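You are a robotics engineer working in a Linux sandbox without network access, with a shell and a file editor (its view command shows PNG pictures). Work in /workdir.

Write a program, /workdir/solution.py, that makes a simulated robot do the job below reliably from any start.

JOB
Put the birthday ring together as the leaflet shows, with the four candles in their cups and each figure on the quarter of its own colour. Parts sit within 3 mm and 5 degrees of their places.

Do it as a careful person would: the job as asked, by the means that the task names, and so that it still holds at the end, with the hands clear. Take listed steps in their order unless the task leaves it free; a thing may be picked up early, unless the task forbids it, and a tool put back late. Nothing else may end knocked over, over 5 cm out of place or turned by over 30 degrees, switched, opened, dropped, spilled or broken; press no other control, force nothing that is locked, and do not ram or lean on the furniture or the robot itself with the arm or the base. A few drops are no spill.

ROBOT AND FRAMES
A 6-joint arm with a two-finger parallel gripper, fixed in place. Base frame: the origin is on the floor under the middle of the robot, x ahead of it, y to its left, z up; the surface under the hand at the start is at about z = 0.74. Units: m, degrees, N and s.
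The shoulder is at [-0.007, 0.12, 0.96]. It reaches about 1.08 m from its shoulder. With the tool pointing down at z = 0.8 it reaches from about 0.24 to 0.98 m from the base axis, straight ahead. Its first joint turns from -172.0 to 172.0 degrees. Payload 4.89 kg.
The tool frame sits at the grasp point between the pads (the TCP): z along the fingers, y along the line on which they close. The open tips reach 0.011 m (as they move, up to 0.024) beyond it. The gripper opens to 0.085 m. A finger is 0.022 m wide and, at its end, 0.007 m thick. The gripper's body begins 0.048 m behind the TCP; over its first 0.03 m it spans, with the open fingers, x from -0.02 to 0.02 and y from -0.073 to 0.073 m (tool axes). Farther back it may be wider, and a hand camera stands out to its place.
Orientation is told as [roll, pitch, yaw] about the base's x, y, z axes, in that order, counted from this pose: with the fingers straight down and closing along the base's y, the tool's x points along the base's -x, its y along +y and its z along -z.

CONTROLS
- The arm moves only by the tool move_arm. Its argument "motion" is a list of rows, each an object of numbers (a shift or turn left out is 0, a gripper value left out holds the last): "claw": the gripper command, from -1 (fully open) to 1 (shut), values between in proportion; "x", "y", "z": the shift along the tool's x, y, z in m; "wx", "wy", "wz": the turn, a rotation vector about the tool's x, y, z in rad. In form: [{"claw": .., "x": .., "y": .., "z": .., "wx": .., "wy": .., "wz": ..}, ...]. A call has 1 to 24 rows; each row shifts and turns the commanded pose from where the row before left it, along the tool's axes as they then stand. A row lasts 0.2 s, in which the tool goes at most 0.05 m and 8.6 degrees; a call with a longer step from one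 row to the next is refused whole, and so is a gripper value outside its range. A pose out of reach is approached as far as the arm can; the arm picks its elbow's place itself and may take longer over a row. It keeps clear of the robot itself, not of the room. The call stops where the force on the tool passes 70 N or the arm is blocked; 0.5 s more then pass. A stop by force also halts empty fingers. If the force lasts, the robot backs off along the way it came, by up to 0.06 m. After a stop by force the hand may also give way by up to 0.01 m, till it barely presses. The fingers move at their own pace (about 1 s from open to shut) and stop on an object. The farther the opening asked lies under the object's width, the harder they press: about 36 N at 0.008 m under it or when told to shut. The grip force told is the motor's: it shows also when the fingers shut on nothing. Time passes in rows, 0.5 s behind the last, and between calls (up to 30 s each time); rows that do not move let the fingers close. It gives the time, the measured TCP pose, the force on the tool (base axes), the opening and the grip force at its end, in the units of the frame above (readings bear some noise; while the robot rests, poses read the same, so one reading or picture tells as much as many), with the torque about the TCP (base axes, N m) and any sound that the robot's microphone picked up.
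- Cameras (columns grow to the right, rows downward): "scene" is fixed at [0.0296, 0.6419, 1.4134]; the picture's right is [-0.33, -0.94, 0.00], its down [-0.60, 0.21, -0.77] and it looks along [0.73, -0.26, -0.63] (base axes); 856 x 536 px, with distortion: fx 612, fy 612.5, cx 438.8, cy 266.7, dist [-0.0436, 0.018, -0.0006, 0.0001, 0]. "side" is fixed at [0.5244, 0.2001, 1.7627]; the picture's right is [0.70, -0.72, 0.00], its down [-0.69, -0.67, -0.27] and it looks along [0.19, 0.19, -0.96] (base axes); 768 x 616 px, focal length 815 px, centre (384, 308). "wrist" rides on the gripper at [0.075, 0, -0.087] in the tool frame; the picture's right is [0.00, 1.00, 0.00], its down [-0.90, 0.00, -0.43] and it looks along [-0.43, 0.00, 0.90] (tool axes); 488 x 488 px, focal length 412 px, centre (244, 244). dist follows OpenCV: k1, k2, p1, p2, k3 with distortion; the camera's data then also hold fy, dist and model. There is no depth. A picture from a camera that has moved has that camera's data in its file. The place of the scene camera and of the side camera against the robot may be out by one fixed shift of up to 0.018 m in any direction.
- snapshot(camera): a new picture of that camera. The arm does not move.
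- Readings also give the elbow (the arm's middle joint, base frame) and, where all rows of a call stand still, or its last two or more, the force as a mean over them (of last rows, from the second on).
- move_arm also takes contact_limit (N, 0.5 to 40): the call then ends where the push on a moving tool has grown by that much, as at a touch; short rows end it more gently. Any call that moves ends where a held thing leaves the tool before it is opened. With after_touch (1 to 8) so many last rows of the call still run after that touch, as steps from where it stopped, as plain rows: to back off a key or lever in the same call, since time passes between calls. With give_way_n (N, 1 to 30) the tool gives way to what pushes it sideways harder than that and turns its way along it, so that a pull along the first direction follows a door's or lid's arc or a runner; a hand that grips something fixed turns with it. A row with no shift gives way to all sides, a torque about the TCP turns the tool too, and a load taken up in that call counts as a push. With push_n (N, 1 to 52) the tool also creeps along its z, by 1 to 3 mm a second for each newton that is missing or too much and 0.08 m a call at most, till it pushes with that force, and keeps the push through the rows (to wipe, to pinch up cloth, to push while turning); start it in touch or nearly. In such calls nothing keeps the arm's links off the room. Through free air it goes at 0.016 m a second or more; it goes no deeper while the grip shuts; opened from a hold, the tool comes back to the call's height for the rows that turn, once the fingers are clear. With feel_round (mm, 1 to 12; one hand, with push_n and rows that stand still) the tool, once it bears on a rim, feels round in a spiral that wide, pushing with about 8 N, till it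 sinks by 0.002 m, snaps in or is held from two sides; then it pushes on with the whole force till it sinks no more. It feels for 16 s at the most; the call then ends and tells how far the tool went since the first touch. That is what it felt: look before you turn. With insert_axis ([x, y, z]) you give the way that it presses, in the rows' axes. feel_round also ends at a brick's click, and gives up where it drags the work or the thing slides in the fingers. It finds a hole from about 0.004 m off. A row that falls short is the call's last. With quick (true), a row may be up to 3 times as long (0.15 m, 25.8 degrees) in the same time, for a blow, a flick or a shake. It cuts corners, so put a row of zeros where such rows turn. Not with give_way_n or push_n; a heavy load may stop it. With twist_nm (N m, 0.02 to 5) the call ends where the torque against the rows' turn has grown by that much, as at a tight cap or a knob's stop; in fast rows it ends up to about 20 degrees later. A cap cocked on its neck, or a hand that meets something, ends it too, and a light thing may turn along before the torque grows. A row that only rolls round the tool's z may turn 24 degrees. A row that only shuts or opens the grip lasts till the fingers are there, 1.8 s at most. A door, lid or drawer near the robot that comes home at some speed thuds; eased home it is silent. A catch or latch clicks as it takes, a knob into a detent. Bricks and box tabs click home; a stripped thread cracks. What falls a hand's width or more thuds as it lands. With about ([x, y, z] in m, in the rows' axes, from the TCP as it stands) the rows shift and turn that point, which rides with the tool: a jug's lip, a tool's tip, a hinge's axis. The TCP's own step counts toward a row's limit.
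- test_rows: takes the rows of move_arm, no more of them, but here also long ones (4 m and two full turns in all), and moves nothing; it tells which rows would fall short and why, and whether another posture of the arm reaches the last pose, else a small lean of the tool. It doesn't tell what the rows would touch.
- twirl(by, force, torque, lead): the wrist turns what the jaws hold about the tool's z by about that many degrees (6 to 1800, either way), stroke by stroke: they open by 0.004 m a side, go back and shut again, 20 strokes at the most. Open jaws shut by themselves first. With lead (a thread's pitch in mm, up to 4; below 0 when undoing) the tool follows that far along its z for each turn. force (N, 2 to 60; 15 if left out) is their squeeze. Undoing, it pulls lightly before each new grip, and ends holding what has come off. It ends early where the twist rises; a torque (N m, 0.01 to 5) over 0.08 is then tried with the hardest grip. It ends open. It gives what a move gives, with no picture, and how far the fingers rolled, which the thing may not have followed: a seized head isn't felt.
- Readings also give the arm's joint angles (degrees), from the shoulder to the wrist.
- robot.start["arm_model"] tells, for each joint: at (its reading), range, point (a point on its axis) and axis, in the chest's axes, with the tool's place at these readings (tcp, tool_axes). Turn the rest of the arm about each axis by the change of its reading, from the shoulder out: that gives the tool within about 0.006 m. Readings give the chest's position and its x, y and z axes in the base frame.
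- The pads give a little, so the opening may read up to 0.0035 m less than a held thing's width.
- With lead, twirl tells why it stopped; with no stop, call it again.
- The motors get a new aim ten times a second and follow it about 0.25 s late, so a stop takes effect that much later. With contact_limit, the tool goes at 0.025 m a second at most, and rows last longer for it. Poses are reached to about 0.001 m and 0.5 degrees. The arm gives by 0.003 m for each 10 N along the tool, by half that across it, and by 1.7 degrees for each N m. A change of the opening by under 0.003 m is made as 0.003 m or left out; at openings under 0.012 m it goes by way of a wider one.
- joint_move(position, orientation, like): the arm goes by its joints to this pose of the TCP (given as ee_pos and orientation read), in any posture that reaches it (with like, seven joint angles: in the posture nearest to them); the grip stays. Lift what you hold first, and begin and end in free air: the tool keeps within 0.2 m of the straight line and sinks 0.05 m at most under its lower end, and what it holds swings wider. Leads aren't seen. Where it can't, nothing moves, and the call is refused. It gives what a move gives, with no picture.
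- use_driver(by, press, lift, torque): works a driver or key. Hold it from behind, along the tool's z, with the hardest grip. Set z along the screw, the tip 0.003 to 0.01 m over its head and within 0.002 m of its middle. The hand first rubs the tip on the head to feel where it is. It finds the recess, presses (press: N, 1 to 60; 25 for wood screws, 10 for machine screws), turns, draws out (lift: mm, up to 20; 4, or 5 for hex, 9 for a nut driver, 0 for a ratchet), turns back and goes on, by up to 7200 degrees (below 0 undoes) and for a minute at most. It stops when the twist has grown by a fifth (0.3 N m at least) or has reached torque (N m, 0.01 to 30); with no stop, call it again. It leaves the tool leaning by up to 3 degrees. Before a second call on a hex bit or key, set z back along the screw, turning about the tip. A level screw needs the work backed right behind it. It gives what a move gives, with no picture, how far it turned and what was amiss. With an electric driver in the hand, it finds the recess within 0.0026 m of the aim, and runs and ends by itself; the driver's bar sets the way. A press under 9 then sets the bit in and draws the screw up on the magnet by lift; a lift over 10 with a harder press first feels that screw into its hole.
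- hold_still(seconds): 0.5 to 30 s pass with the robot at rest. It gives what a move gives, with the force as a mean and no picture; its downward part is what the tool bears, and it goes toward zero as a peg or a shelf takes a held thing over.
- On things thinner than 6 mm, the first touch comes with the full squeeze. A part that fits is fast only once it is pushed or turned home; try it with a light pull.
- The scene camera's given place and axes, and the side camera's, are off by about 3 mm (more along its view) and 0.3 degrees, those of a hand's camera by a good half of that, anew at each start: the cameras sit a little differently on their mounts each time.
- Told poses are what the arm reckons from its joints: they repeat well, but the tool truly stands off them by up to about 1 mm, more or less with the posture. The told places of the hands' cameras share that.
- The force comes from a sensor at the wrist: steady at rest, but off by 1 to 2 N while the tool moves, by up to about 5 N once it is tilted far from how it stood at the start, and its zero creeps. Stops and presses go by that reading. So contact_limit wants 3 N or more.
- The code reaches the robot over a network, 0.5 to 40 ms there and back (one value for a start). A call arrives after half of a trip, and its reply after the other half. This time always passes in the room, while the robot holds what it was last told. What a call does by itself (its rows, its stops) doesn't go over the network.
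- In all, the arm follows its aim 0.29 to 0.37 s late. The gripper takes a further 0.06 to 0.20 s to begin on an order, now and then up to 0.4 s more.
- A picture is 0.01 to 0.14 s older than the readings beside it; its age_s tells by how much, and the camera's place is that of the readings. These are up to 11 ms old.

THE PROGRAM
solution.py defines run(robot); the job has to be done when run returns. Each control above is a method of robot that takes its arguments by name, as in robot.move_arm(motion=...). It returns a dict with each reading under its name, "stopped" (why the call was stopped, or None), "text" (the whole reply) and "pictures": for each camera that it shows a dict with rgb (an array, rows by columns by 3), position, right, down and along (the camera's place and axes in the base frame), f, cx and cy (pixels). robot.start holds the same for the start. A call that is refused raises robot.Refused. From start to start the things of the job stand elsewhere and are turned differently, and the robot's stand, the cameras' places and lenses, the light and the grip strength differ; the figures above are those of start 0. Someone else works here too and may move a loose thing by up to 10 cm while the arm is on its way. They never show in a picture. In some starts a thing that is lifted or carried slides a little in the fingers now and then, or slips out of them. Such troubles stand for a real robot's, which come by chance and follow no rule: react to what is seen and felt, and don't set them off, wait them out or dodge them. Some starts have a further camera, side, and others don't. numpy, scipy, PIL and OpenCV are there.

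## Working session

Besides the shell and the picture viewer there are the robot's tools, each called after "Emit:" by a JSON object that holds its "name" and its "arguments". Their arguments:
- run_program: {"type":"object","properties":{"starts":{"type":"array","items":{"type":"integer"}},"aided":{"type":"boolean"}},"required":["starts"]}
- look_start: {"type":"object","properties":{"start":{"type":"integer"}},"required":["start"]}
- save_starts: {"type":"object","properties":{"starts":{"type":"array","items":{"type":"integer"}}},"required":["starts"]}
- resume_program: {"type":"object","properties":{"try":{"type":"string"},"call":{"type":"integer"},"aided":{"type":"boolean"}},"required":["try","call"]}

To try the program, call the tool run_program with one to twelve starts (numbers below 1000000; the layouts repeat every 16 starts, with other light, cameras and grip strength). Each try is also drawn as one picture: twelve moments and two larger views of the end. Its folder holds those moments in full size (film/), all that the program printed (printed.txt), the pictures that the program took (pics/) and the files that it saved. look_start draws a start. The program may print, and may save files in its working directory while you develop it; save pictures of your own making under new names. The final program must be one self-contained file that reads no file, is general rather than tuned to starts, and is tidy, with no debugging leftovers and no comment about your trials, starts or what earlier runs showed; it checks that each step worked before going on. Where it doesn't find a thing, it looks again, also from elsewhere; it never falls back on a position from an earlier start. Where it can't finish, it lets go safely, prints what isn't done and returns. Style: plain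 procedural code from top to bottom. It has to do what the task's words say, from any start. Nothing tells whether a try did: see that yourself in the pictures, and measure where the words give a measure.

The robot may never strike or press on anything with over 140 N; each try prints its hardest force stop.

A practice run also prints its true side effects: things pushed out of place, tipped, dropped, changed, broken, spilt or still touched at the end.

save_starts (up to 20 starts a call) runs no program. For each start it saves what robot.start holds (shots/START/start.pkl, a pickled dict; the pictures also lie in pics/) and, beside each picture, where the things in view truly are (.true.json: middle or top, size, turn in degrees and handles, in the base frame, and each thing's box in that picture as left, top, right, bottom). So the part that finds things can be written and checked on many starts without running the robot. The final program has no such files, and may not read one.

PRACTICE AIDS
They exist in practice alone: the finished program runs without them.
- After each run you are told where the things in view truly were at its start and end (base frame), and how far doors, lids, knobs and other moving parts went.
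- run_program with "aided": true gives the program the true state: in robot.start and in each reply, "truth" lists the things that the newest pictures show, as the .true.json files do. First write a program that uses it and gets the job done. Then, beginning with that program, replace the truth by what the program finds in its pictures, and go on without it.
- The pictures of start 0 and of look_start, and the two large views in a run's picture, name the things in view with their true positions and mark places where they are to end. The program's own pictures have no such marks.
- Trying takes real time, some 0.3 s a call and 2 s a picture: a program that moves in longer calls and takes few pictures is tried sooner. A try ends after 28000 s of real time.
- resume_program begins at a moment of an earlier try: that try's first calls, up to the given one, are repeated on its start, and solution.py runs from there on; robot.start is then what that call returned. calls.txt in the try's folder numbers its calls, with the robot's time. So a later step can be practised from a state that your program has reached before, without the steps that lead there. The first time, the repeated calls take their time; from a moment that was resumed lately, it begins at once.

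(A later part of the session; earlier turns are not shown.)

View /workdir/v/a.png

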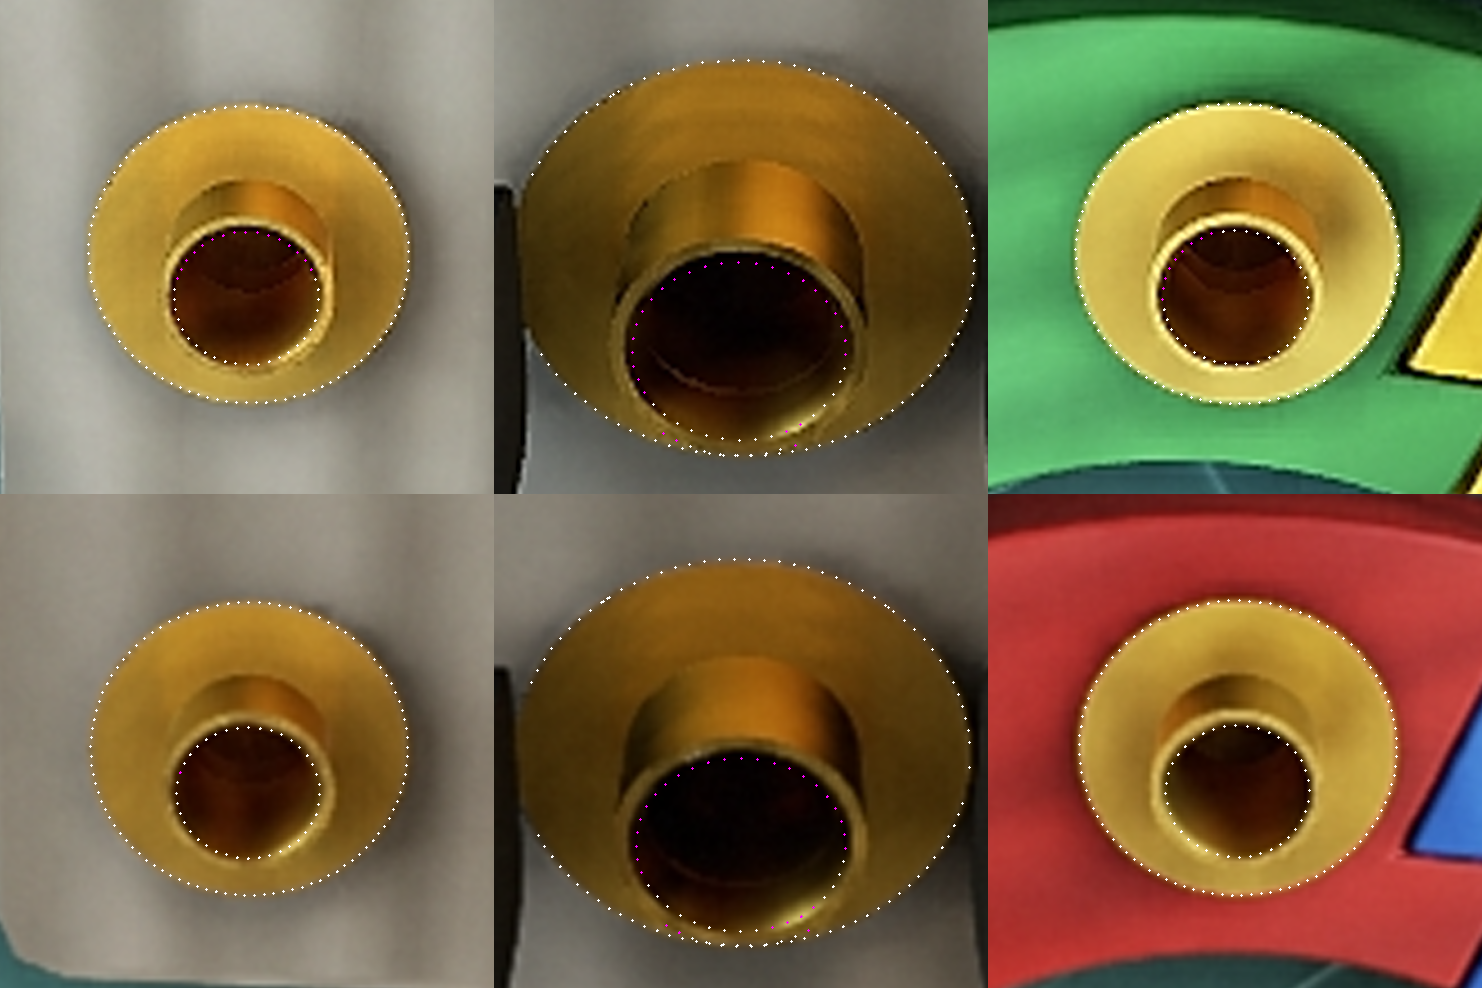

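```bash
cd /workdir; cat build.sh; wc -l src/*.py dev/devhead.py; ls runs | tail -20
```

```text
#!/bin/bash
# build.sh [final]
cd /workdir
if [ "$1" = final ]; then cat src/*.py | grep -v '# DEV$' > solution.py
else cat src/*.py dev/devhead.py $1 > solution.py; fi
python3 -m py_compile solution.py && wc -l solution.py
  123 src/a_head.py
  127 src/b_shapes.py
  221 src/c_vision.py
  312 src/d_find.py
  242 src/e_move.py
  179 src/f_plan.py
  151 src/g_look.py
  191 src/h_job.py
   31 dev/devhead.py
 1577 total
002_start9
004_start4
005_start4
006_start4
007_start0
007_start11
007_start12
007_start13
007_start2
007_start9
008_start13
009_start13
010_start13
010_start3
011_start3
```

```bash
cd /workdir; cat src/a_head.py src/b_shapes.py dev/devhead.py
```

```text
"""Puts the birthday ring together: four quarters, four cups, four figures, four candles.

Every part is found and measured with the hand camera by fitting its known outline to the
edges in the pictures. A part is measured again in the fingers before it is set in, it is
set in by feel, and its seat is checked in a new picture afterwards.
"""
import math

import cv2
import numpy as np
from scipy import ndimage
from scipy.spatial.transform import Rotation

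MM = 0.001
UP = np.array([0.0, 0.0, 1.0])

# The hand: tool axes with the fingers straight down, and the hand camera in the tool frame.
TOOL_DOWN = np.diag([-1.0, 1.0, -1.0])
CAMERA_AT = np.array([0.075, 0.0, -0.087])
CAMERA_ALONG = np.array([-0.4303, 0.0, 0.9027])
FULL_OPENING = 0.085

# A quarter, in its own frame: origin in the middle of the ring, at the underside.
RING_INNER, RING_MIDDLE, RING_OUTER, RING_HEIGHT = 0.065, 0.090, 0.115, 0.022
CUP_HOLE_ANGLE, FIGURE_HOLE_ANGLE = 67.5, 112.5
CUP_HOLE_RADIUS, FIGURE_HOLE_RADIUS = 0.0092, 0.00545
EDGE_BEVEL, HOLE_BEVEL, CUP_BORE = 0.0011, 0.0006, 0.0071
TAIL = (6.85, 10.8, 12.95, 0.22)
SOCKET = (7.87, 11.6, 13.35, 0.22)
BOARD_HEIGHT, BOARD_HALF = 0.019, 0.127
LEAFLET_HALF, LEAFLET_SLOPE, LEAFLET_HEIGHT = 0.212, 1.8, 0.27
RING_ORDER = ("red", "yellow", "green", "blue")

# Turned parts: (radius, height) in mm from foot to top; height 0 is where the part is seated.
FIGURE_PEG = [(0, -14), (4.0, -14), (5.0, -13), (5.0, 0)]
PROFILES = {
    "cup": [(0, -14), (7.6, -14), (8.5, -13), (8.5, 0), (15.9, 0), (16.5, 1.6), (8.4, 1.5), (8.4, 11.8), (0, 11.8)],
    "egg": FIGURE_PEG + [(11.3, 0), (10.7, 2.1), (14.2, 8.2), (16.1, 17), (15.1, 26.1), (11.4, 33.9), (6.2, 40.3),
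                         (0, 41)],
    "beehive": FIGURE_PEG + [(15.8, 0), (16.3, 4.1), (14.5, 6), (16.6, 9.6), (14, 13), (15.6, 17.4), (12, 20),
                             (13.7, 24.3), (9.6, 27), (10, 32), (4.4, 36.5), (0, 37)],
    "spruce": FIGURE_PEG + [(12, 0), (11.5, 5), (18.1, 10), (10.7, 24.3), (14.6, 27.3), (7, 40.6), (10.1, 42.9),
                            (0, 60.8)],
    "toadstool": FIGURE_PEG + [(12.2, 0), (8.4, 24.5), (18.9, 24.5), (17.8, 31.5), (12.3, 38.8), (5.3, 42), (0, 42.5)],
    "candle": [(0, -15), (5.6, -15), (6.4, -14), (6.3, 76), (3.3, 83), (0, 85)],
}
COLOUR_OF = {"cup": "yellow", "egg": "blue", "beehive": "yellow", "spruce": "green", "toadstool": "red",
             "candle": "cream"}
FIGURE_OF = {"red": "toadstool", "yellow": "beehive", "green": "spruce", "blue": "egg"}

# Colours: hue and its spread, then where saturation and brightness begin to count and count fully.
COLOURS = {
    "red": (359, 9, (0.22, 0.36), (0.06, 0.12)),
    "yellow": (46, 13, (0.34, 0.48), (0.08, 0.16)),
    "green": (128, 18, (0.18, 0.30), (0.04, 0.09)),
    "blue": (217, 14, (0.28, 0.42), (0.06, 0.12)),
    "cream": (56, 10, (0.09, 0.17), (0.25, 0.40)),
    "mat": (175, 15, (0.12, 0.22), (0.06, 0.12)),
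    "white": (0, 180, (0.16, 0.09), (0.50, 0.65)),
}
MAT_TINT = np.array([0.63, 1.0, 0.965])


# ---------------------------------------------------------------- small geometry

def unit(v):
    return v / np.maximum(np.linalg.norm(v, axis=-1, keepdims=True), 1e-12)


def turn(vector):
    """Rotation matrix of a rotation vector in radians."""
    return cv2.Rodrigues(np.asarray(vector, float))[0]


def turn_vector(matrix):
    return Rotation.from_matrix(matrix).as_rotvec()


def about_z(degrees):
    return turn(UP * math.radians(degrees))


def heading(degrees):
    return np.array([math.cos(math.radians(degrees)), math.sin(math.radians(degrees)), 0.0])


def bearing(v):
    return math.degrees(math.atan2(v[1], v[0]))


def wrapped(degrees):
    return (degrees + 180.0) % 360.0 - 180.0


def swing(a, b):
    """The shortest rotation that takes direction a to direction b."""
    axis = np.cross(a, b)
    size = np.linalg.norm(axis)
    if size < 1e-9:
        return np.eye(3) if a @ b > 0 else turn(math.pi * unit(np.cross(a, [0.8, 0.6, 0.1])))
    return turn(axis / size * math.atan2(size, a @ b))


def tilt_of(matrix):
    return math.degrees(math.acos(np.clip(matrix[2, 2], -1, 1)))


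def level_distance(a, b):
    return math.hypot(a[0] - b[0], a[1] - b[1])


def ramp(x, zero, one):
    return np.clip((x - zero) / (one - zero), 0.0, 1.0)


def box_corners(xs, ys, zs):
    return np.array([(x, y, z) for x in xs for y in ys for z in zs])


def tip_reach(opening):
    """How far the finger tips stand beyond the TCP at this opening."""
    return math.sqrt(0.057 ** 2 - (min(opening, FULL_OPENING) / 2 - 0.005) ** 2) - 0.0325


# ---------------------------------------------------------------- shapes of the parts

def quarter_outline():
    """Corners of a quarter, counter-clockwise: outer arc, tail, inner arc, socket."""
    def joint(angle, sizes, outward):
        neck, end, length, gap = (s * MM for s in sizes)
        radial, onward = heading(angle), heading(angle + 90)
        face = gap if outward > 0 else -gap
        points = [(-neck, face), (-end, length), (end, length), (neck, face)][::outward]
        return [radial * (RING_MIDDLE + r) + onward * t for r, t in points]

    def arc(radius):
        first, last = 45 + math.degrees(SOCKET[3] * MM / radius), 135 - math.degrees(TAIL[3] * MM / radius)
        return [radius * heading(a) for a in np.linspace(first, last, 31)]

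    return np.array(arc(RING_OUTER) + joint(135, TAIL, -1) + arc(RING_INNER)[::-1] + joint(45, SOCKET, 1))


def quarter_shape():
    corners = quarter_outline()
    points, tangents = [], []
    for a, b in zip(corners, np.roll(corners, -1, axis=0)):
        length = np.linalg.norm(b - a)
        margin = 1.2 * MM / length if length > 0.007 else 0.0
        count = max(1, round(length / (1.6 * MM)))
        for share in margin + (1 - 2 * margin) * (np.arange(count) + 0.5) / count:
            points.append(a + share * (b - a))
            tangents.append(unit(b - a))
    rims, rim_tangents = [], []
    for angle, radius in ((CUP_HOLE_ANGLE, CUP_HOLE_RADIUS), (FIGURE_HOLE_ANGLE, FIGURE_HOLE_RADIUS)):
        for a in np.linspace(0, 360, round(radius * 4000), endpoint=False):
            rims.append(RING_MIDDLE * heading(angle) + radius * heading(a) + (RING_HEIGHT - HOLE_BEVEL) * UP)
            rim_tangents.append(heading(a - 90))
    inside = np.array([r * heading(a) for r in (0.069, 0.079, 0.090, 0.101, 0.111) for a in np.linspace(47, 133, 21)])
    holes = RING_MIDDLE * np.array([heading(CUP_HOLE_ANGLE), heading(FIGURE_HOLE_ANGLE), heading(49)])
    inside = inside[np.linalg.norm(inside[:, None] - holes, axis=2).min(axis=1) > 0.0125]
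    skin = np.vstack([np.array(points)[::2] + z * UP for z in (0, RING_HEIGHT / 2, RING_HEIGHT)]
                     + [inside + RING_HEIGHT * UP])
    return dict(corners=corners, points=np.array(points), tangents=np.array(tangents), rims=np.array(rims),
                rim_tangents=np.array(rim_tangents), inside=inside + RING_HEIGHT * UP, skin=skin,
                middle=RING_MIDDLE * heading(90) + RING_HEIGHT / 2 * UP, foot=RING_MIDDLE * math.sqrt(0.5) * heading(90))


def turned_shape(kind):
    profile = np.array(PROFILES[kind], float) * MM
    steps = np.diff(profile, axis=0)
    normals = unit(np.stack([steps[:, 1], -steps[:, 0]], axis=1))
    circles, lines, skin = [], [], []
    for i in range(1, len(profile) - 1):
        radius, height = profile[i]
        if normals[i - 1, 0] * normals[i, 1] > normals[i - 1, 1] * normals[i, 0]:
            for a in np.linspace(0, 2 * math.pi, max(4, round(radius * 6000)), endpoint=False):
                circles.append((radius, height, a, *normals[i - 1], *normals[i]))
    for start, step, normal in zip(profile, steps, normals):
        count = max(1, round(np.linalg.norm(step) / (1.05 * MM)))
        for k in range(count):
            radius, height = start + step * (k + 0.5) / count
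            lines.append((radius, height, *normal))
            if k % 4 == 0:
                skin += [radius * heading(a) + height * UP for a in range(0, 360, 30)]
    hoops = np.array([[r * heading(a) + z * UP for a in range(0, 360, 12)] for r, z in profile])
    return dict(profile=profile, circles=np.array(circles), lines=np.array(lines), hoops=hoops,
                skin=np.array(skin), middle=UP * (profile[0, 1] + profile[-1, 1]) / 2, foot=UP * profile[0, 1])


SHAPES = {kind: turned_shape(kind) for kind in PROFILES}
SHAPES["quarter"] = quarter_shape()


def new_part(kind, colour, p, R):
    """A part at place p with axes R."""
    return dict(kind=kind, colour=colour, p=np.array(p, float), R=np.array(R, float))


def name_of(part):
    return part["colour"] + " quarter" if part["kind"] == "quarter" else part["kind"]


def to_base(part, points):
    return points @ part["R"].T + part["p"]


def middle_of(part):
    return to_base(part, SHAPES[part["kind"]]["middle"])


def quarter_contour(eye):
    """Edges of a quarter as seen from eye: points, tangents and whether each borders on the background."""
    shape = SHAPES["quarter"]
    points, tangents = shape["points"], shape["tangents"]
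    facing = np.sum(np.cross(tangents, UP) * unit(eye - points), axis=1)
    top, foot = facing < 0.0, facing > 0.03
    return (np.vstack([points[top] + (RING_HEIGHT - EDGE_BEVEL) * UP, points[foot] + EDGE_BEVEL * UP, shape["rims"]]),
            np.vstack([tangents[top], tangents[foot], shape["rim_tangents"]]),
            np.repeat(["outline", "foot", "hole"], [top.sum(), foot.sum(), len(shape["rims"])]))


def turned_contour(kind, eye):
    """The same for a turned part: arcs of its circles, and the lines where its sides turn away."""
    radius, height, angle, ra, za, rb, zb = SHAPES[kind]["circles"].T
    radial = np.stack([np.cos(angle), np.sin(angle), 0 * angle], axis=1)
    out, rise = radial @ eye - radius, eye[2] - height
    below, above = ra * out + za * rise > 0, rb * out + zb * rise > 0
    edge = below != above
    points = [(radial * radius[:, None] + height[:, None] * UP)[edge]]
    tangents = [(np.cross(UP, radial) * np.where(above, 1, -1)[:, None])[edge]]
    radius, height, nr, nz = SHAPES[kind]["lines"].T
    cosine = (nr * radius + nz * (height - eye[2])) / (nr * math.hypot(eye[0], eye[1]) + 1e-12)
    side = np.abs(cosine) < 0.98
    for sign in (1, -1):
        angle = math.atan2(eye[1], eye[0]) + sign * np.arccos(cosine[side])
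        radial = np.stack([np.cos(angle), np.sin(angle), 0 * angle], axis=1)
        points.append(radial * radius[side, None] + height[side, None] * UP)
        tangents.append(sign * (nr[side, None] * UP - nz[side, None] * radial))
    points, tangents = np.vstack(points), np.vstack(tangents)
    sorts = np.full(len(points), "outline")
    if kind == "toadstool":
        sorts[points[:, 2] < 0.024] = "pale"
    if kind != "candle" and kind != "cup":
        sorts[points[:, 2] < -0.0001] = "peg"
    if kind == "cup" and eye[2] > 0.4 * np.linalg.norm(eye):
        radial = np.array([heading(a) for a in range(0, 360, 9)])
        points = np.vstack([points, CUP_BORE * radial + SHAPES[kind]["profile"][-1, 1] * UP])
        tangents, sorts = np.vstack([tangents, np.cross(radial, UP)]), np.append(sorts, ["hole"] * len(radial))
    return points, tangents, sorts



import pickle, time
np.set_printoptions(suppress=True, linewidth=200)
_LOG = open("log.txt", "w")
_N = [0]
_TRUTH = {}
def log(*a):
    print(*a, file=_LOG, flush=True)
def extra(reply):
    known = ("t:", "ee_pos", "orientation", "ft_force", "torque", "grip_width", "grasp_force", "joint", "elbow", "chest")
    return " | ".join(l for l in reply["text"].split("\n") if not l.startswith(known))
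def keep_view(view, reply):
    _N[0] += 1
    view["n"] = _N[0]
    log(" picture", _N[0])
    T = reply.get("truth")
    if T is not None:
        _TRUTH["old"] = [t for t in _TRUTH.get("now", []) + _TRUTH.get("old", []) if not any(t["name"] == u["name"] and math.dist(t["centre"], u["centre"]) < 0.02 for u in T)][:60]
        _TRUTH["now"] = T
    st = {k: v for k, v in world.items() if k not in ("searched", "on_table", "offsets", "views")}
    pickle.dump((dict(view, rgb=None, maps={}), st, T), open("v%03d.pkl" % _N[0], "wb"))
def pose_text(part):
    return "%s p %s tilt %.1f yaw %.2f" % (name_of(part), part["p"].round(4), tilt_of(part["R"]), bearing(part["R"][:, 0 if part["kind"] == "quarter" else 2]))
def truth_error(part):
    T = [t for t in _TRUTH.get("now", []) + _TRUTH.get("old", []) if t["name"].endswith(part["kind"])]
    if not T:
        return ""
    c = to_base(part, np.array([0, 0.0805, 0.011])) if part["kind"] == "quarter" else middle_of(part)
    t = min(T, key=lambda t: np.linalg.norm(c - t["centre"]))
    return "TRUE err %s tilt %s yaw %s" % (((c - t["centre"]) * 1000).round(1), t["tilt"], t["yaw"])
```

```bash
cd /workdir; cat src/c_vision.py
```

```text
# ---------------------------------------------------------------- pictures

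# What is known about the room and the robot; filled in as the job goes on.
world = {}


def make_view(picture, opening):
    """A picture of the hand camera, with the camera's told place and the opening of the fingers."""
    axes = Rotation.from_matrix(np.array([picture["right"], picture["down"], picture["along"]], float)).as_matrix()
    return dict(rgb=np.asarray(picture["rgb"]), told_at=np.array(picture["position"], float), told_axes=axes,
                f=float(picture["f"]), centre=np.array([picture["cx"], picture["cy"]], float) - 0.5,
                opening=opening, maps={})


def camera_of(view):
    """The camera's place and axes, corrected for how it sits on its mount."""
    mount = world["mount"]
    return view["told_at"] + mount[:3] @ view["told_axes"], turn(-mount[3:]) @ view["told_axes"]


def tool_of(view):
    """The tool's pose when the picture was taken."""
    along = unit(CAMERA_ALONG)
    R = view["told_axes"].T @ np.array([[0.0, 1.0, 0.0], np.cross(along, [0.0, 1.0, 0.0]), along])
    return view["told_at"] - R @ CAMERA_AT, R


def project(view, points):
    eye, axes = camera_of(view)
    local = (points - eye) @ axes.T
    return view["centre"] + view["f"] * local[..., :2] / np.maximum(local[..., 2:], 0.005)


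def sample(image, pixels, outside=0.0):
    """Values of an image at pixel positions of any shape."""
    flat = np.clip(pixels, -1e4, 1e4).reshape(-1, pixels.shape[-2], 2).astype(np.float32)
    values = cv2.remap(image, flat, None, cv2.INTER_LINEAR, borderMode=cv2.BORDER_CONSTANT, borderValue=outside)
    return values.reshape(pixels.shape[:-1] + image.shape[2:])


def balanced(view):
    if "rgb" not in view["maps"]:
        view["maps"]["rgb"] = cv2.GaussianBlur(view["rgb"].astype(np.float32), (0, 0), 0.6) * world["gains"]
    return view["maps"]["rgb"]


def colour_map(view, colour):
    """For each pixel, how much it looks like this colour, from 0 to 1."""
    maps = view["maps"]
    if "hsv" not in maps:
        maps["hsv"] = cv2.split(cv2.cvtColor(balanced(view) / 255, cv2.COLOR_RGB2HSV))
    if colour not in maps:
        hue, saturation, value = maps["hsv"]
        middle, spread, strength, brightness = COLOURS[colour]
        likeness = ramp(np.abs(wrapped(hue - middle)), spread + 8, spread)
        maps[colour] = (likeness * ramp(saturation, *strength) * ramp(value, *brightness)).astype(np.float32)
        if colour == "cream":
            maps[colour] *= ramp(saturation, 0.56, 0.46)
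    return maps[colour]


def fill_hull(mask, pixels):
    hull = cv2.convexHull(np.clip(pixels * 8, -3e4, 3e4).astype(np.int32))
    cv2.fillConvexPoly(mask, hull, 1, shift=3)


def finger_mask(view):
    """The pixels that the gripper covers."""
    if "fingers" not in view["maps"]:
        p, R = tool_of(view)
        half, tip = view["opening"] / 2, tip_reach(view["opening"])
        mask = np.zeros(view["rgb"].shape[:2], np.uint8)
        for side in (1, -1):
            pad = box_corners((-0.0115, 0.0115), (side * half, side * (half + 0.008)), (tip + 0.001, tip - 0.04))
            back = box_corners((-0.009, 0.009), (side * half, side * (half + 0.017)), (tip - 0.02,))
            link = box_corners((-0.014, 0.019), (side * half, side * (half + 0.032)), (tip - 0.041,))
            knuckle = box_corners((-0.02, 0.02), (side * 0.004, side * 0.075), (-0.05,))
            fill_hull(mask, project(view, np.vstack([pad, back]) @ R.T + p))
            fill_hull(mask, project(view, np.vstack([back, link]) @ R.T + p))
            fill_hull(mask, project(view, np.vstack([link, knuckle]) @ R.T + p))
        view["maps"]["fingers"] = cv2.dilate(mask, np.ones((5, 5), np.uint8))
    return view["maps"]["fingers"]


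def part_mask(view, part, lowest=-1.0):
    """The pixels that a part covers; of a turned part, only what is above the height lowest on it."""
    mask = np.zeros(view["rgb"].shape[:2], np.uint8)
    shape = SHAPES[part["kind"]]
    if part["kind"] == "quarter":
        for z in np.linspace(0, RING_HEIGHT, 8):
            pixels = project(view, to_base(part, shape["corners"] + z * UP))
            cv2.fillPoly(mask, [np.clip(pixels * 8, -3e4, 3e4).astype(np.int32)], 1, shift=3)
    else:
        hoops = shape["hoops"].copy()
        hoops[..., 2] = np.maximum(hoops[..., 2], lowest)
        pixels = project(view, to_base(part, hoops))
        for i in range(len(pixels) - 1):
            fill_hull(mask, pixels[i:i + 2].reshape(-1, 2))
    return mask


def sunk_below(part):
    """Up to which height on it a turned part is hidden in its hole."""
    return 0.0 if part.get("sunk") else -1.0


def visible_contour(view, part, others):
    """The edges of a part that this view should show: points, pixels, outward normals and sorts."""
    eye = camera_of(view)[0]
    local_eye = (eye - part["p"]) @ part["R"]
    if part["kind"] == "quarter":
        points, tangents, sorts = quarter_contour(local_eye)
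        keep = np.ones(len(points), bool)
    else:
        points, tangents, sorts = turned_contour(part["kind"], local_eye)
        keep = points[:, 2] >= sunk_below(part) - 1e-6
    base = to_base(part, points)
    pixels = project(view, base)
    along = unit(project(view, to_base(part, points + 1e-4 * tangents)) - pixels)
    normals = np.stack([-along[:, 1], along[:, 0]], axis=1)
    keep &= np.all((pixels > 6) & (pixels < np.array(view["rgb"].shape[1::-1]) - 7), axis=1)
    if not keep.any():
        return base[keep], pixels[keep], normals[keep], sorts[keep]
    own = part_mask(view, part, sunk_below(part))
    keep &= (sample(own, pixels + 2.2 * normals) == 0) | (sorts == "hole")
    keep &= sample(finger_mask(view), pixels) == 0
    for other in others:
        reach = 0.11 if other["kind"] == "quarter" else 0.06
        offset = middle_of(other) - eye
        if np.linalg.norm(np.cross(unit(base - eye), offset), axis=1).min() > reach:
            continue
        covered = sample(cv2.dilate(part_mask(view, other, sunk_below(other)), np.ones((5, 5), np.uint8)), pixels) > 0
        if other["kind"] == "quarter":
            keep &= ~(covered & ((base - other["p"]) @ other["R"][:, 2] < RING_HEIGHT - 0.003))
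        else:
            skin = to_base(other, SHAPES[other["kind"]]["skin"][::5])
            nearest = np.argmax(unit(base - eye) @ unit(skin - eye).T, axis=1)
            keep &= ~(covered & (np.linalg.norm(skin[nearest] - eye, axis=1) < np.linalg.norm(base - eye, axis=1) + 0.012))
    return base[keep], pixels[keep], normals[keep], sorts[keep]


def find_edges(view, colour, pixels, normals, sorts, span):
    """Along each normal, the offset in pixels of the likeliest edge of the part, and the trust in it."""
    steps = np.arange(-span - 4, span + 4.1, 0.5)
    lines = pixels[:, None] + steps[None, :, None] * normals[:, None]
    sideways = normals[:, None, ::-1] * [1, -1]
    rgb = sum(sample(balanced(view), lines + k * sideways) for k in (-1, 0, 1)) / 3
    like = sample(colour_map(view, colour), lines)
    if colour == "cream":
        like = np.maximum(like, 0.8 * ramp(rgb[..., :2].min(axis=2), 215, 240))
    pale = (sorts == "pale") | (sorts == "peg")
    if pale.any():
        red, green = rgb[pale, :, 0], rgb[pale, :, 1]
        like[pale] = ramp(red / (green + 1), 0.85, 0.95) * ramp(red, 50, 80)
    slope = np.linalg.norm(rgb[:, 9:-7] - rgb[:, 7:-9], axis=2)
    before = np.linalg.norm(rgb[:, 8:-8] - rgb[:, 6:-10], axis=2)
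    after = np.linalg.norm(rgb[:, 10:-6] - rgb[:, 8:-8], axis=2)
    within = (like[:, 2:-14] + like[:, 4:-12]) / 2
    beyond = (like[:, 12:-4] + like[:, 14:-2]) / 2
    light = rgb.sum(axis=2)
    darker = ramp(light[:, 13:-3] / (light[:, 3:-13] + 1), 0.85, 0.55)
    fitting = np.where((sorts == "hole")[:, None], within * darker, within * (1 - 0.75 * beyond))
    score = fitting * slope / (slope + 12) * ((slope >= before) & (slope > after))
    best = np.argmax(score * np.exp(-0.6 * (steps[8:-8] / span) ** 2), axis=1)
    at = (np.arange(len(best)), best)
    shift = 0.25 * (before[at] - after[at]) / np.minimum(before[at] - 2 * slope[at] + after[at], -1e-6)
    trust = ramp(score[at], 0.06, 0.45) * np.where(sorts == "foot", 0.4, 1.0)
    return steps[8:-8][best] + np.clip(shift, -0.25, 0.25), trust


def edge_rows(view, part, others, span):
    """One equation for each edge point: how its pixel moves with the point, the miss, and the trust."""
    points, pixels, normals, sorts = visible_contour(view, part, others)
    if len(points) == 0:
        return points, points, np.zeros(0), np.zeros(0)
    miss, trust = find_edges(view, part["colour"], pixels, normals, sorts, span)
    eye, axes = camera_of(view)
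    depth = (points - eye) @ axes[2]
    slant = np.sum(normals * (pixels - view["centre"]), axis=1)
    return points, (view["f"] * normals @ axes[:2] - slant[:, None] * axes[2]) / depth[:, None], miss, trust


def fit_part(part, views, freedom, others=(), spans=(8, 5, 3, 2), frame=None, mount_freedom=None):
    """Moves the part till its outline lies on the edges in the views; returns the share that does.

    freedom is how far it may shift (mm) and turn (degrees) along and about the axes of frame.
    With mount_freedom, the camera's seat on its mount is found at the same time.
    """
    frame = np.eye(3) if frame is None else frame
    limits = np.concatenate([freedom, mount_freedom if mount_freedom is not None else np.zeros(6)])
    stiffness = np.diag(1 / (np.maximum(limits, 1e-3) * np.tile([MM] * 3 + [math.radians(1)] * 3, 2)) ** 2)
    total = np.concatenate([np.zeros(6), world["mount"] if mount_freedom is not None else np.zeros(6)])
    share = 0.0
    for span in spans:
        pivot, rows, misses, trusts = middle_of(part), [], [], []
        for view in views:
            points, pull, miss, trust = edge_rows(view, part, others, span)
            eye, axes = camera_of(view)
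            rows.append(np.hstack([pull @ frame, np.cross(points - pivot, pull) @ frame,
                                   -pull @ axes.T, -np.cross(points - eye, pull) @ axes.T]))
            misses.append(miss)
            trusts.append(trust)
        rows, miss, trust = np.vstack(rows), np.concatenate(misses), np.concatenate(trusts)
        part["seen"] = len(miss)
        if len(miss) < 12:
            return 0.0
        step = np.zeros(12)
        for scale in (0.6 * span, 0.35 * span, 0.25 * span, 0.2 * span):
            weight = 0.3 * trust / (1 + ((miss - rows @ step) / scale) ** 2) ** 2
            normal = rows.T * weight @ rows + stiffness
            step = np.linalg.solve(normal, rows.T * weight @ miss - stiffness @ total)
        total += step
        spin = turn(frame @ step[3:6])
        part["p"] = pivot + spin @ (part["p"] - pivot) + frame @ step[:3]
        part["R"] = spin @ part["R"]
        if mount_freedom is not None:
            world["mount"] = total[6:].copy()
        share = float(np.mean((np.abs(miss - rows @ step) < 1.2) & (trust > 0.1)))
    return share
```

```bash
cd /workdir; cat src/d_find.py
```

```text
# ---------------------------------------------------------------- the table from above

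CELL, CELLS = 0.003, 440


def cell_of(points):
    """Column and row on the map of the table."""
    return (np.asarray(points)[..., :2] - world["map_corner"]) / CELL


def place_of(cell, height=0.0):
    return np.append(world["map_corner"] + np.asarray(cell, float) * CELL, world["table"] + height)


def from_above(view, image, height):
    """An image of the view laid onto the level plane at this height over the table."""
    eye, axes = camera_of(view)
    lens = np.array([[view["f"], 0, view["centre"][0]], [0, view["f"], view["centre"][1]], [0, 0, 1]])
    plane = lens @ axes @ np.stack([[CELL, 0, 0], [0, CELL, 0], place_of((0, 0), height) - eye], axis=1)
    warped = cv2.warpPerspective(image, plane, (CELLS, CELLS), flags=cv2.INTER_LINEAR | cv2.WARP_INVERSE_MAP)
    steps = np.arange(CELLS, dtype=np.float32)
    return warped * (plane[2, 0] * steps + (plane[2, 1] * steps + plane[2, 2])[:, None] > 0.02)


def colour_level(views, colour, height, hidden=None):
    """How much each cell at this height looks like the colour over all views, and how many views show it."""
    total, count = np.zeros((2, CELLS, CELLS), np.float32)
    for i, view in enumerate(views):
        shown = 1.0 - finger_mask(view).astype(np.float32)
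        if hidden is not None:
            shown *= 1 - hidden[i]
        total += from_above(view, colour_map(view, colour) * shown, height)
        count += from_above(view, shown, height)
    return total / np.maximum(count, 0.7), count


def disc(radius):
    size = 2 * round(radius / CELL) + 1
    return cv2.getStructuringElement(cv2.MORPH_ELLIPSE, (size, size))


def largest_patch(mask):
    labels, count = ndimage.label(mask)
    return labels == 1 + np.argmax(np.bincount(labels.ravel(), minlength=2)[1:])


def hull_of(mask):
    hull = np.zeros(mask.shape, np.uint8)
    if mask.any():
        cv2.fillConvexPoly(hull, cv2.convexHull(cv2.findNonZero(mask.astype(np.uint8))), 1)
    return hull > 0


def balance_colours(views):
    """Takes the camera's colour cast out, by the cutting mat."""
    rgb = np.concatenate([view["rgb"][::4, ::4].reshape(-1, 3) for view in views]).astype(np.float32)
    hue, saturation, value = cv2.cvtColor(rgb[None] / 255, cv2.COLOR_RGB2HSV)[0].T
    mat = rgb[(hue > 110) & (hue < 210) & (saturation > 0.12) & (value > 0.15)]
    if len(mat) > 1000:
        world["gains"] = (MAT_TINT / np.median(mat / mat[:, 1:2], axis=0)).astype(np.float32)
    for view in views:
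        view["maps"].clear()


def rectangle(x0, x1, y0, y1):
    return np.array([(x0, y0, 0), (x1, y0, 0), (x1, y1, 0), (x0, y1, 0)], float)


def best_match(evidence, layers, angles):
    """Where and how turned a pattern fits the evidence best: score, cell and angle.

    The pattern is painted from layers of (polygon, value); its positive and its negative area count alike.
    """
    half = int(max(np.linalg.norm(polygon, axis=1).max() for polygon, _ in layers) / CELL) + 2
    left, top, width, height = cv2.boundingRect((evidence > 0.2).astype(np.uint8))
    best = (-1.0, (0, 0), 0.0)
    if width == 0:
        return best
    padded = cv2.copyMakeBorder(evidence.astype(np.float32), half, half, half, half, cv2.BORDER_CONSTANT)
    window = padded[top:top + height + 2 * half, left:left + width + 2 * half]
    for angle in angles:
        pattern = np.zeros((2 * half + 1, 2 * half + 1), np.float32)
        for polygon, value in layers:
            corners = (polygon @ about_z(angle).T)[:, :2] / CELL + half
            cv2.fillPoly(pattern, [np.round(corners * 8).astype(np.int32)], float(value), shift=3)
        pattern /= np.where(pattern > 0, np.sum(pattern > 0), np.sum(pattern < 0)).astype(np.float32)
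        _, score, _, cell = cv2.minMaxLoc(cv2.matchTemplate(window, pattern, cv2.TM_CCORR))
        if score > best[0]:
            best = (score, (cell[0] + left, cell[1] + top), angle)
    return best


def ground_height(points, margin=0.0):
    """Height of the table, the boards and the leaflet under points, their edges grown by margin."""
    height = np.zeros(points.shape[:-1])
    for centre, axes in world["boards"]:
        on_board = np.abs((points - centre) @ axes[:, :2]).max(axis=-1) < BOARD_HALF + margin
        height = np.where(on_board, BOARD_HEIGHT, height)
    if world["leaflet"] is not None:
        local = (points - world["leaflet"][0]) @ world["leaflet"][1]
        rise = np.clip((local[..., 1] + margin) * LEAFLET_SLOPE, 0, LEAFLET_HEIGHT)
        height = np.maximum(height, rise * (np.abs(local[..., 0]) < LEAFLET_HALF + margin))
    return world["table"] + height


def map_table(views):
    """Finds the mat, the two boards and the leaflet."""
    mat, count = colour_level(views, "mat", 0.0)
    table = hull_of(largest_patch(cv2.morphologyEx((mat > 0.6).astype(np.uint8), cv2.MORPH_OPEN, disc(0.015))))
    white = colour_level(views, "white", 0.0)[0] - mat
    raised, raised_count = colour_level(views, "mat", BOARD_HEIGHT)
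    wood = (1 - 2 * raised) * np.minimum(raised_count, 1) * table
    layers = [(rectangle(-s, s, -s, s), value) for s, value in
              ((BOARD_HALF + 0.028, -1), (BOARD_HALF + 0.006, 0), (BOARD_HALF - 0.004, 1), (0.08, 0))]
    places = np.dstack([*(np.mgrid[:CELLS, :CELLS][::-1] * CELL + world["map_corner"][:, None, None]), mat * 0])
    world.update(boards=[], leaflet=None)
    for _ in range(2):
        score, cell, angle = best_match(wood, layers, np.arange(0, 90, 1.5))
        if score > 1.0:
            world["boards"].append((place_of(cell), about_z(angle)))
            wood[ground_height(places) > world["table"]] = 0
    white[ground_height(places, 0.02) > world["table"]] = 0
    layers = [(rectangle(-LEAFLET_HALF - 0.04, LEAFLET_HALF + 0.04, -0.018, 0.02), -1),
              (rectangle(-LEAFLET_HALF - 0.006, LEAFLET_HALF + 0.006, -0.003, 0.03), 0),
              (rectangle(-LEAFLET_HALF + 0.004, LEAFLET_HALF - 0.004, 0.003, 0.05), 1)]
    facing = bearing(place_of((CELLS / 2, CELLS / 2))) - 90
    score, cell, angle = best_match(white * cv2.dilate(table.astype(np.uint8), disc(0.03)), layers,
                                    facing + np.arange(-75, 76, 1.5))
    if score > 0.6:
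        world["leaflet"] = (place_of(cell), about_z(angle))
    world["searched"] = table & (ground_height(places) < world["table"] + 1.1 * BOARD_HEIGHT)
    world["on_table"] = ndimage.distance_transform_edt(table) * CELL


def leaflet_mask(view):
    mask = np.zeros(view["rgb"].shape[:2], np.uint8)
    if world["leaflet"] is not None:
        rises = np.linspace(0, LEAFLET_HEIGHT, 12)
        sheet = np.array([(x, z / LEAFLET_SLOPE, z) for x in np.linspace(-1, 1, 12) * LEAFLET_HALF for z in rises])
        sheet = sheet @ world["leaflet"][1].T + world["leaflet"][0]
        eye, axes = camera_of(view)
        sheet = sheet[(sheet - eye) @ axes[2] > 0.05]
        if len(sheet) > 2:
            fill_hull(mask, project(view, sheet))
    return mask


# ---------------------------------------------------------------- finding the parts

def shows(view, part):
    """Whether the part's middle lies in the picture."""
    pixel = project(view, middle_of(part))
    return bool(np.all((pixel > 10) & (pixel < np.array(view["rgb"].shape[1::-1]) - 10)))


def nearest_views(views, part, count=4):
    """The views that show the part best."""
    def worth(view):
        covered = sample(finger_mask(view), project(view, to_base(part, SHAPES[part["kind"]]["skin"][::7])), 1.0)
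        return (1 - covered.mean()) / np.linalg.norm(middle_of(part) - view["told_at"])
    return sorted((view for view in views if shows(view, part)), key=worth, reverse=True)[:count]


def find_quarter(views, colour, others):
    shape = SHAPES["quarter"]
    middle = shape["middle"] * [1, 1, 0]
    outline = shape["corners"] - middle
    around = np.array([r * heading(a) for r, way in ((RING_OUTER + 0.018, 1), (RING_INNER - 0.018, -1))
                       for a in np.linspace(30, 152, 20)[::way]]) - middle
    layers = [(around, -1), (outline, 1)]
    hidden = [leaflet_mask(view) for view in views]
    best, best_share = None, 0.45
    for height in (0.0, BOARD_HEIGHT):
        level, count = colour_level(views, colour, height + RING_HEIGHT, hidden)
        score, cell, angle = best_match(level * world["searched"], layers, np.arange(0, 360, 4))
        if score < 0.4:
            continue
        part = new_part("quarter", colour, place_of(cell, height) - about_z(angle) @ middle, about_z(angle))
        near = nearest_views(views, part)
        share = fit_part(part, near, [8, 8, 4, 0, 0, 6], others, spans=(8, 6, 4, 3, 2)) if near else 0.0
        if near and share < 0.7:
            tilted = dict(part)
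            tilted_share = fit_part(tilted, near, [8, 8, 8, 8, 8, 6], others, spans=(12, 10, 8, 6, 4, 3, 2))
            if tilted_share > share + 0.1:
                part, share = tilted, tilted_share
        if share > best_share:
            best, best_share = part, share
            part["share"] = share
    return best


def resting_poses(kind):
    """The ways a turned part can lie on a level top: its tilt, and how high its seat point then is."""
    profile = SHAPES[kind]["profile"]
    hull = cv2.convexHull((profile / MM).astype(np.float32))[:, 0] * MM
    poses = []
    for a, b in zip(hull, np.roll(hull, -1, axis=0)):
        down = unit(np.array([b[1] - a[1], a[0] - b[0]]))
        if np.linalg.norm(b - a) > 0.007 and down[0] > -0.5 and down[1] > -0.95:
            poses.append((math.degrees(math.atan2(down[0], -down[1])), float(down @ a)))
    return poses


def body_likeness(part, views):
    """How much the pictures show the part's colour where it is supposed to be."""
    skin = SHAPES[part["kind"]]["skin"]
    if part["kind"] not in ("cup", "candle") or part.get("sunk"):
        skin = skin[skin[:, 2] >= (0.024 if part["kind"] == "toadstool" else 0.0)]
    points = to_base(part, skin[::2] * [0.8, 0.8, 1.0])
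    total = count = 0.0
    for view in views:
        pixels = project(view, points)
        shown = 1 - sample(finger_mask(view), pixels, 1.0).astype(np.float32)
        total += np.sum(sample(colour_map(view, part["colour"]), pixels) * shown)
        count += shown.sum()
    return total / max(count, 1.0)


def guesses_at(kind, spot, views):
    """The likeliest poses of a part of this kind whose body was seen at spot: upright first, then lying."""
    ground = float(ground_height(spot))
    foot = -SHAPES[kind]["profile"][0, 1]
    seat = np.array([spot[0], spot[1], max(ground, world["table"] + foot)])
    shifts = box_corners(np.arange(-0.016, 0.017, 0.004), np.arange(-0.016, 0.017, 0.004), (0,))
    upright = [dict(new_part(kind, COLOUR_OF[kind], seat + shift, np.eye(3)), sunk=ground > world["table"])
               for shift in shifts]
    yield max(upright, key=lambda part: body_likeness(part, views) - 2 * level_distance(part["p"], seat))
    body = UP * {"cup": 0.0, "toadstool": 0.031}.get(kind, SHAPES[kind]["middle"][2] + 0.003)
    lying = []
    for tilt, height in resting_poses(kind):
        for angle in range(0, 360, 15):
            R = about_z(angle) @ turn([0, math.radians(tilt), 0])
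            for slide in ((-0.03, -0.015, 0, 0.015, 0.03) if kind == "candle" else (0,)):
                p = spot - R @ (body + slide * UP)
                lying.append(new_part(kind, COLOUR_OF[kind], [p[0], p[1], ground + height], R))
    scores = np.array([body_likeness(part, views) for part in lying])
    for _ in range(4):
        best = int(np.argmax(scores))
        if scores[best] < 0.45:
            return
        scores[[part["R"][:, 2] @ lying[best]["R"][:, 2] > 0.85 for part in lying]] = 0
        yield lying[best]


def identify(kinds, spot, views, others):
    """The part, of one of these kinds, that best explains a patch of colour at spot; or None."""
    near = nearest_views(views, new_part("cup", "yellow", spot, np.eye(3)))
    best, best_share = None, 0.0
    guesses = [guesses_at(kind, spot, near) for kind in kinds]
    while near and guesses:
        for source in list(guesses):
            part = next(source, None)
            if part is None:
                guesses.remove(source)
                continue
            freedom = [8, 8, 1.5, 0, 0, 0] if part.get("sunk") else [8, 8, 6, 10, 10, 10]
            share = fit_part(part, near, freedom, others, spans=(10, 7, 5, 3, 2))
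            share *= ramp(body_likeness(part, near), 0.2, 0.55)
            if share > best_share + (0.08 if best is not None and best.get("sunk") and not part.get("sunk") else 0):
                best, best_share = part, share
        if best is not None and best.get("sunk") and best_share > 0.62:
            break
    if best_share < 0.42 or best["seen"] < 40:
        return None
    best["share"] = best_share
    return best


def overlapping(part, others):
    """Whether a turned part would stand in the same space as one of the others."""
    axis = to_base(part, np.linspace(*SHAPES[part["kind"]]["profile"][[0, -1], 1], 9)[:, None] * UP)
    for other in others:
        if other["kind"] != "quarter":
            theirs = to_base(other, np.linspace(*SHAPES[other["kind"]]["profile"][[0, -1], 1], 9)[:, None] * UP)
            if np.linalg.norm(axis[:, None] - theirs, axis=2).min() < 0.011:
                return True
    return False


def find_small_parts(views, wanted, known):
    """Looks for the wanted kinds of turned parts, among what the known parts do not explain."""
    found = []
    wanted = list(wanted)
    for colour in ("red", "yellow", "green", "blue", "cream"):
        heights = (0.035, 0.055, 0.075, 0.09) if colour == "cream" else (0.024, 0.034, 0.046)
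        searches = [heights, (0.021,), (0.01,), (0.03,)] if colour == "yellow" else [heights, (0.01,), (0.03,)]
        for heights in searches:
            if not any(COLOUR_OF[kind] == colour for kind in wanted):
                break
            hidden = []
            for view in views:
                mask = leaflet_mask(view)
                for part in known + found:
                    if part["colour"] == colour:
                        mask = mask | part_mask(view, part, sunk_below(part))
                hidden.append(cv2.dilate(mask, np.ones((5, 5), np.uint8)))
            levels = [colour_level(views, colour, height, hidden) for height in heights]
            evidence = np.mean([level * ramp(count, -1, 2) for level, count in levels], axis=0) * world["searched"]
            evidence = cv2.GaussianBlur(evidence, (0, 0), 1.2 if colour == "cream" else 2.2)
            for _ in range(7):
                kinds = sorted({kind for kind in wanted if COLOUR_OF[kind] == colour})
                _, peak, _, cell = cv2.minMaxLoc(evidence)
                if peak < 0.3 or not kinds:
                    break
                cv2.circle(evidence, cell, round(0.022 / CELL), 0, -1)
                part = identify(kinds, place_of(cell, np.mean(heights)), views, known + found)
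                if part is not None and not overlapping(part, known + found):
                    found.append(part)
                    wanted.remove(part["kind"])
    return found
```

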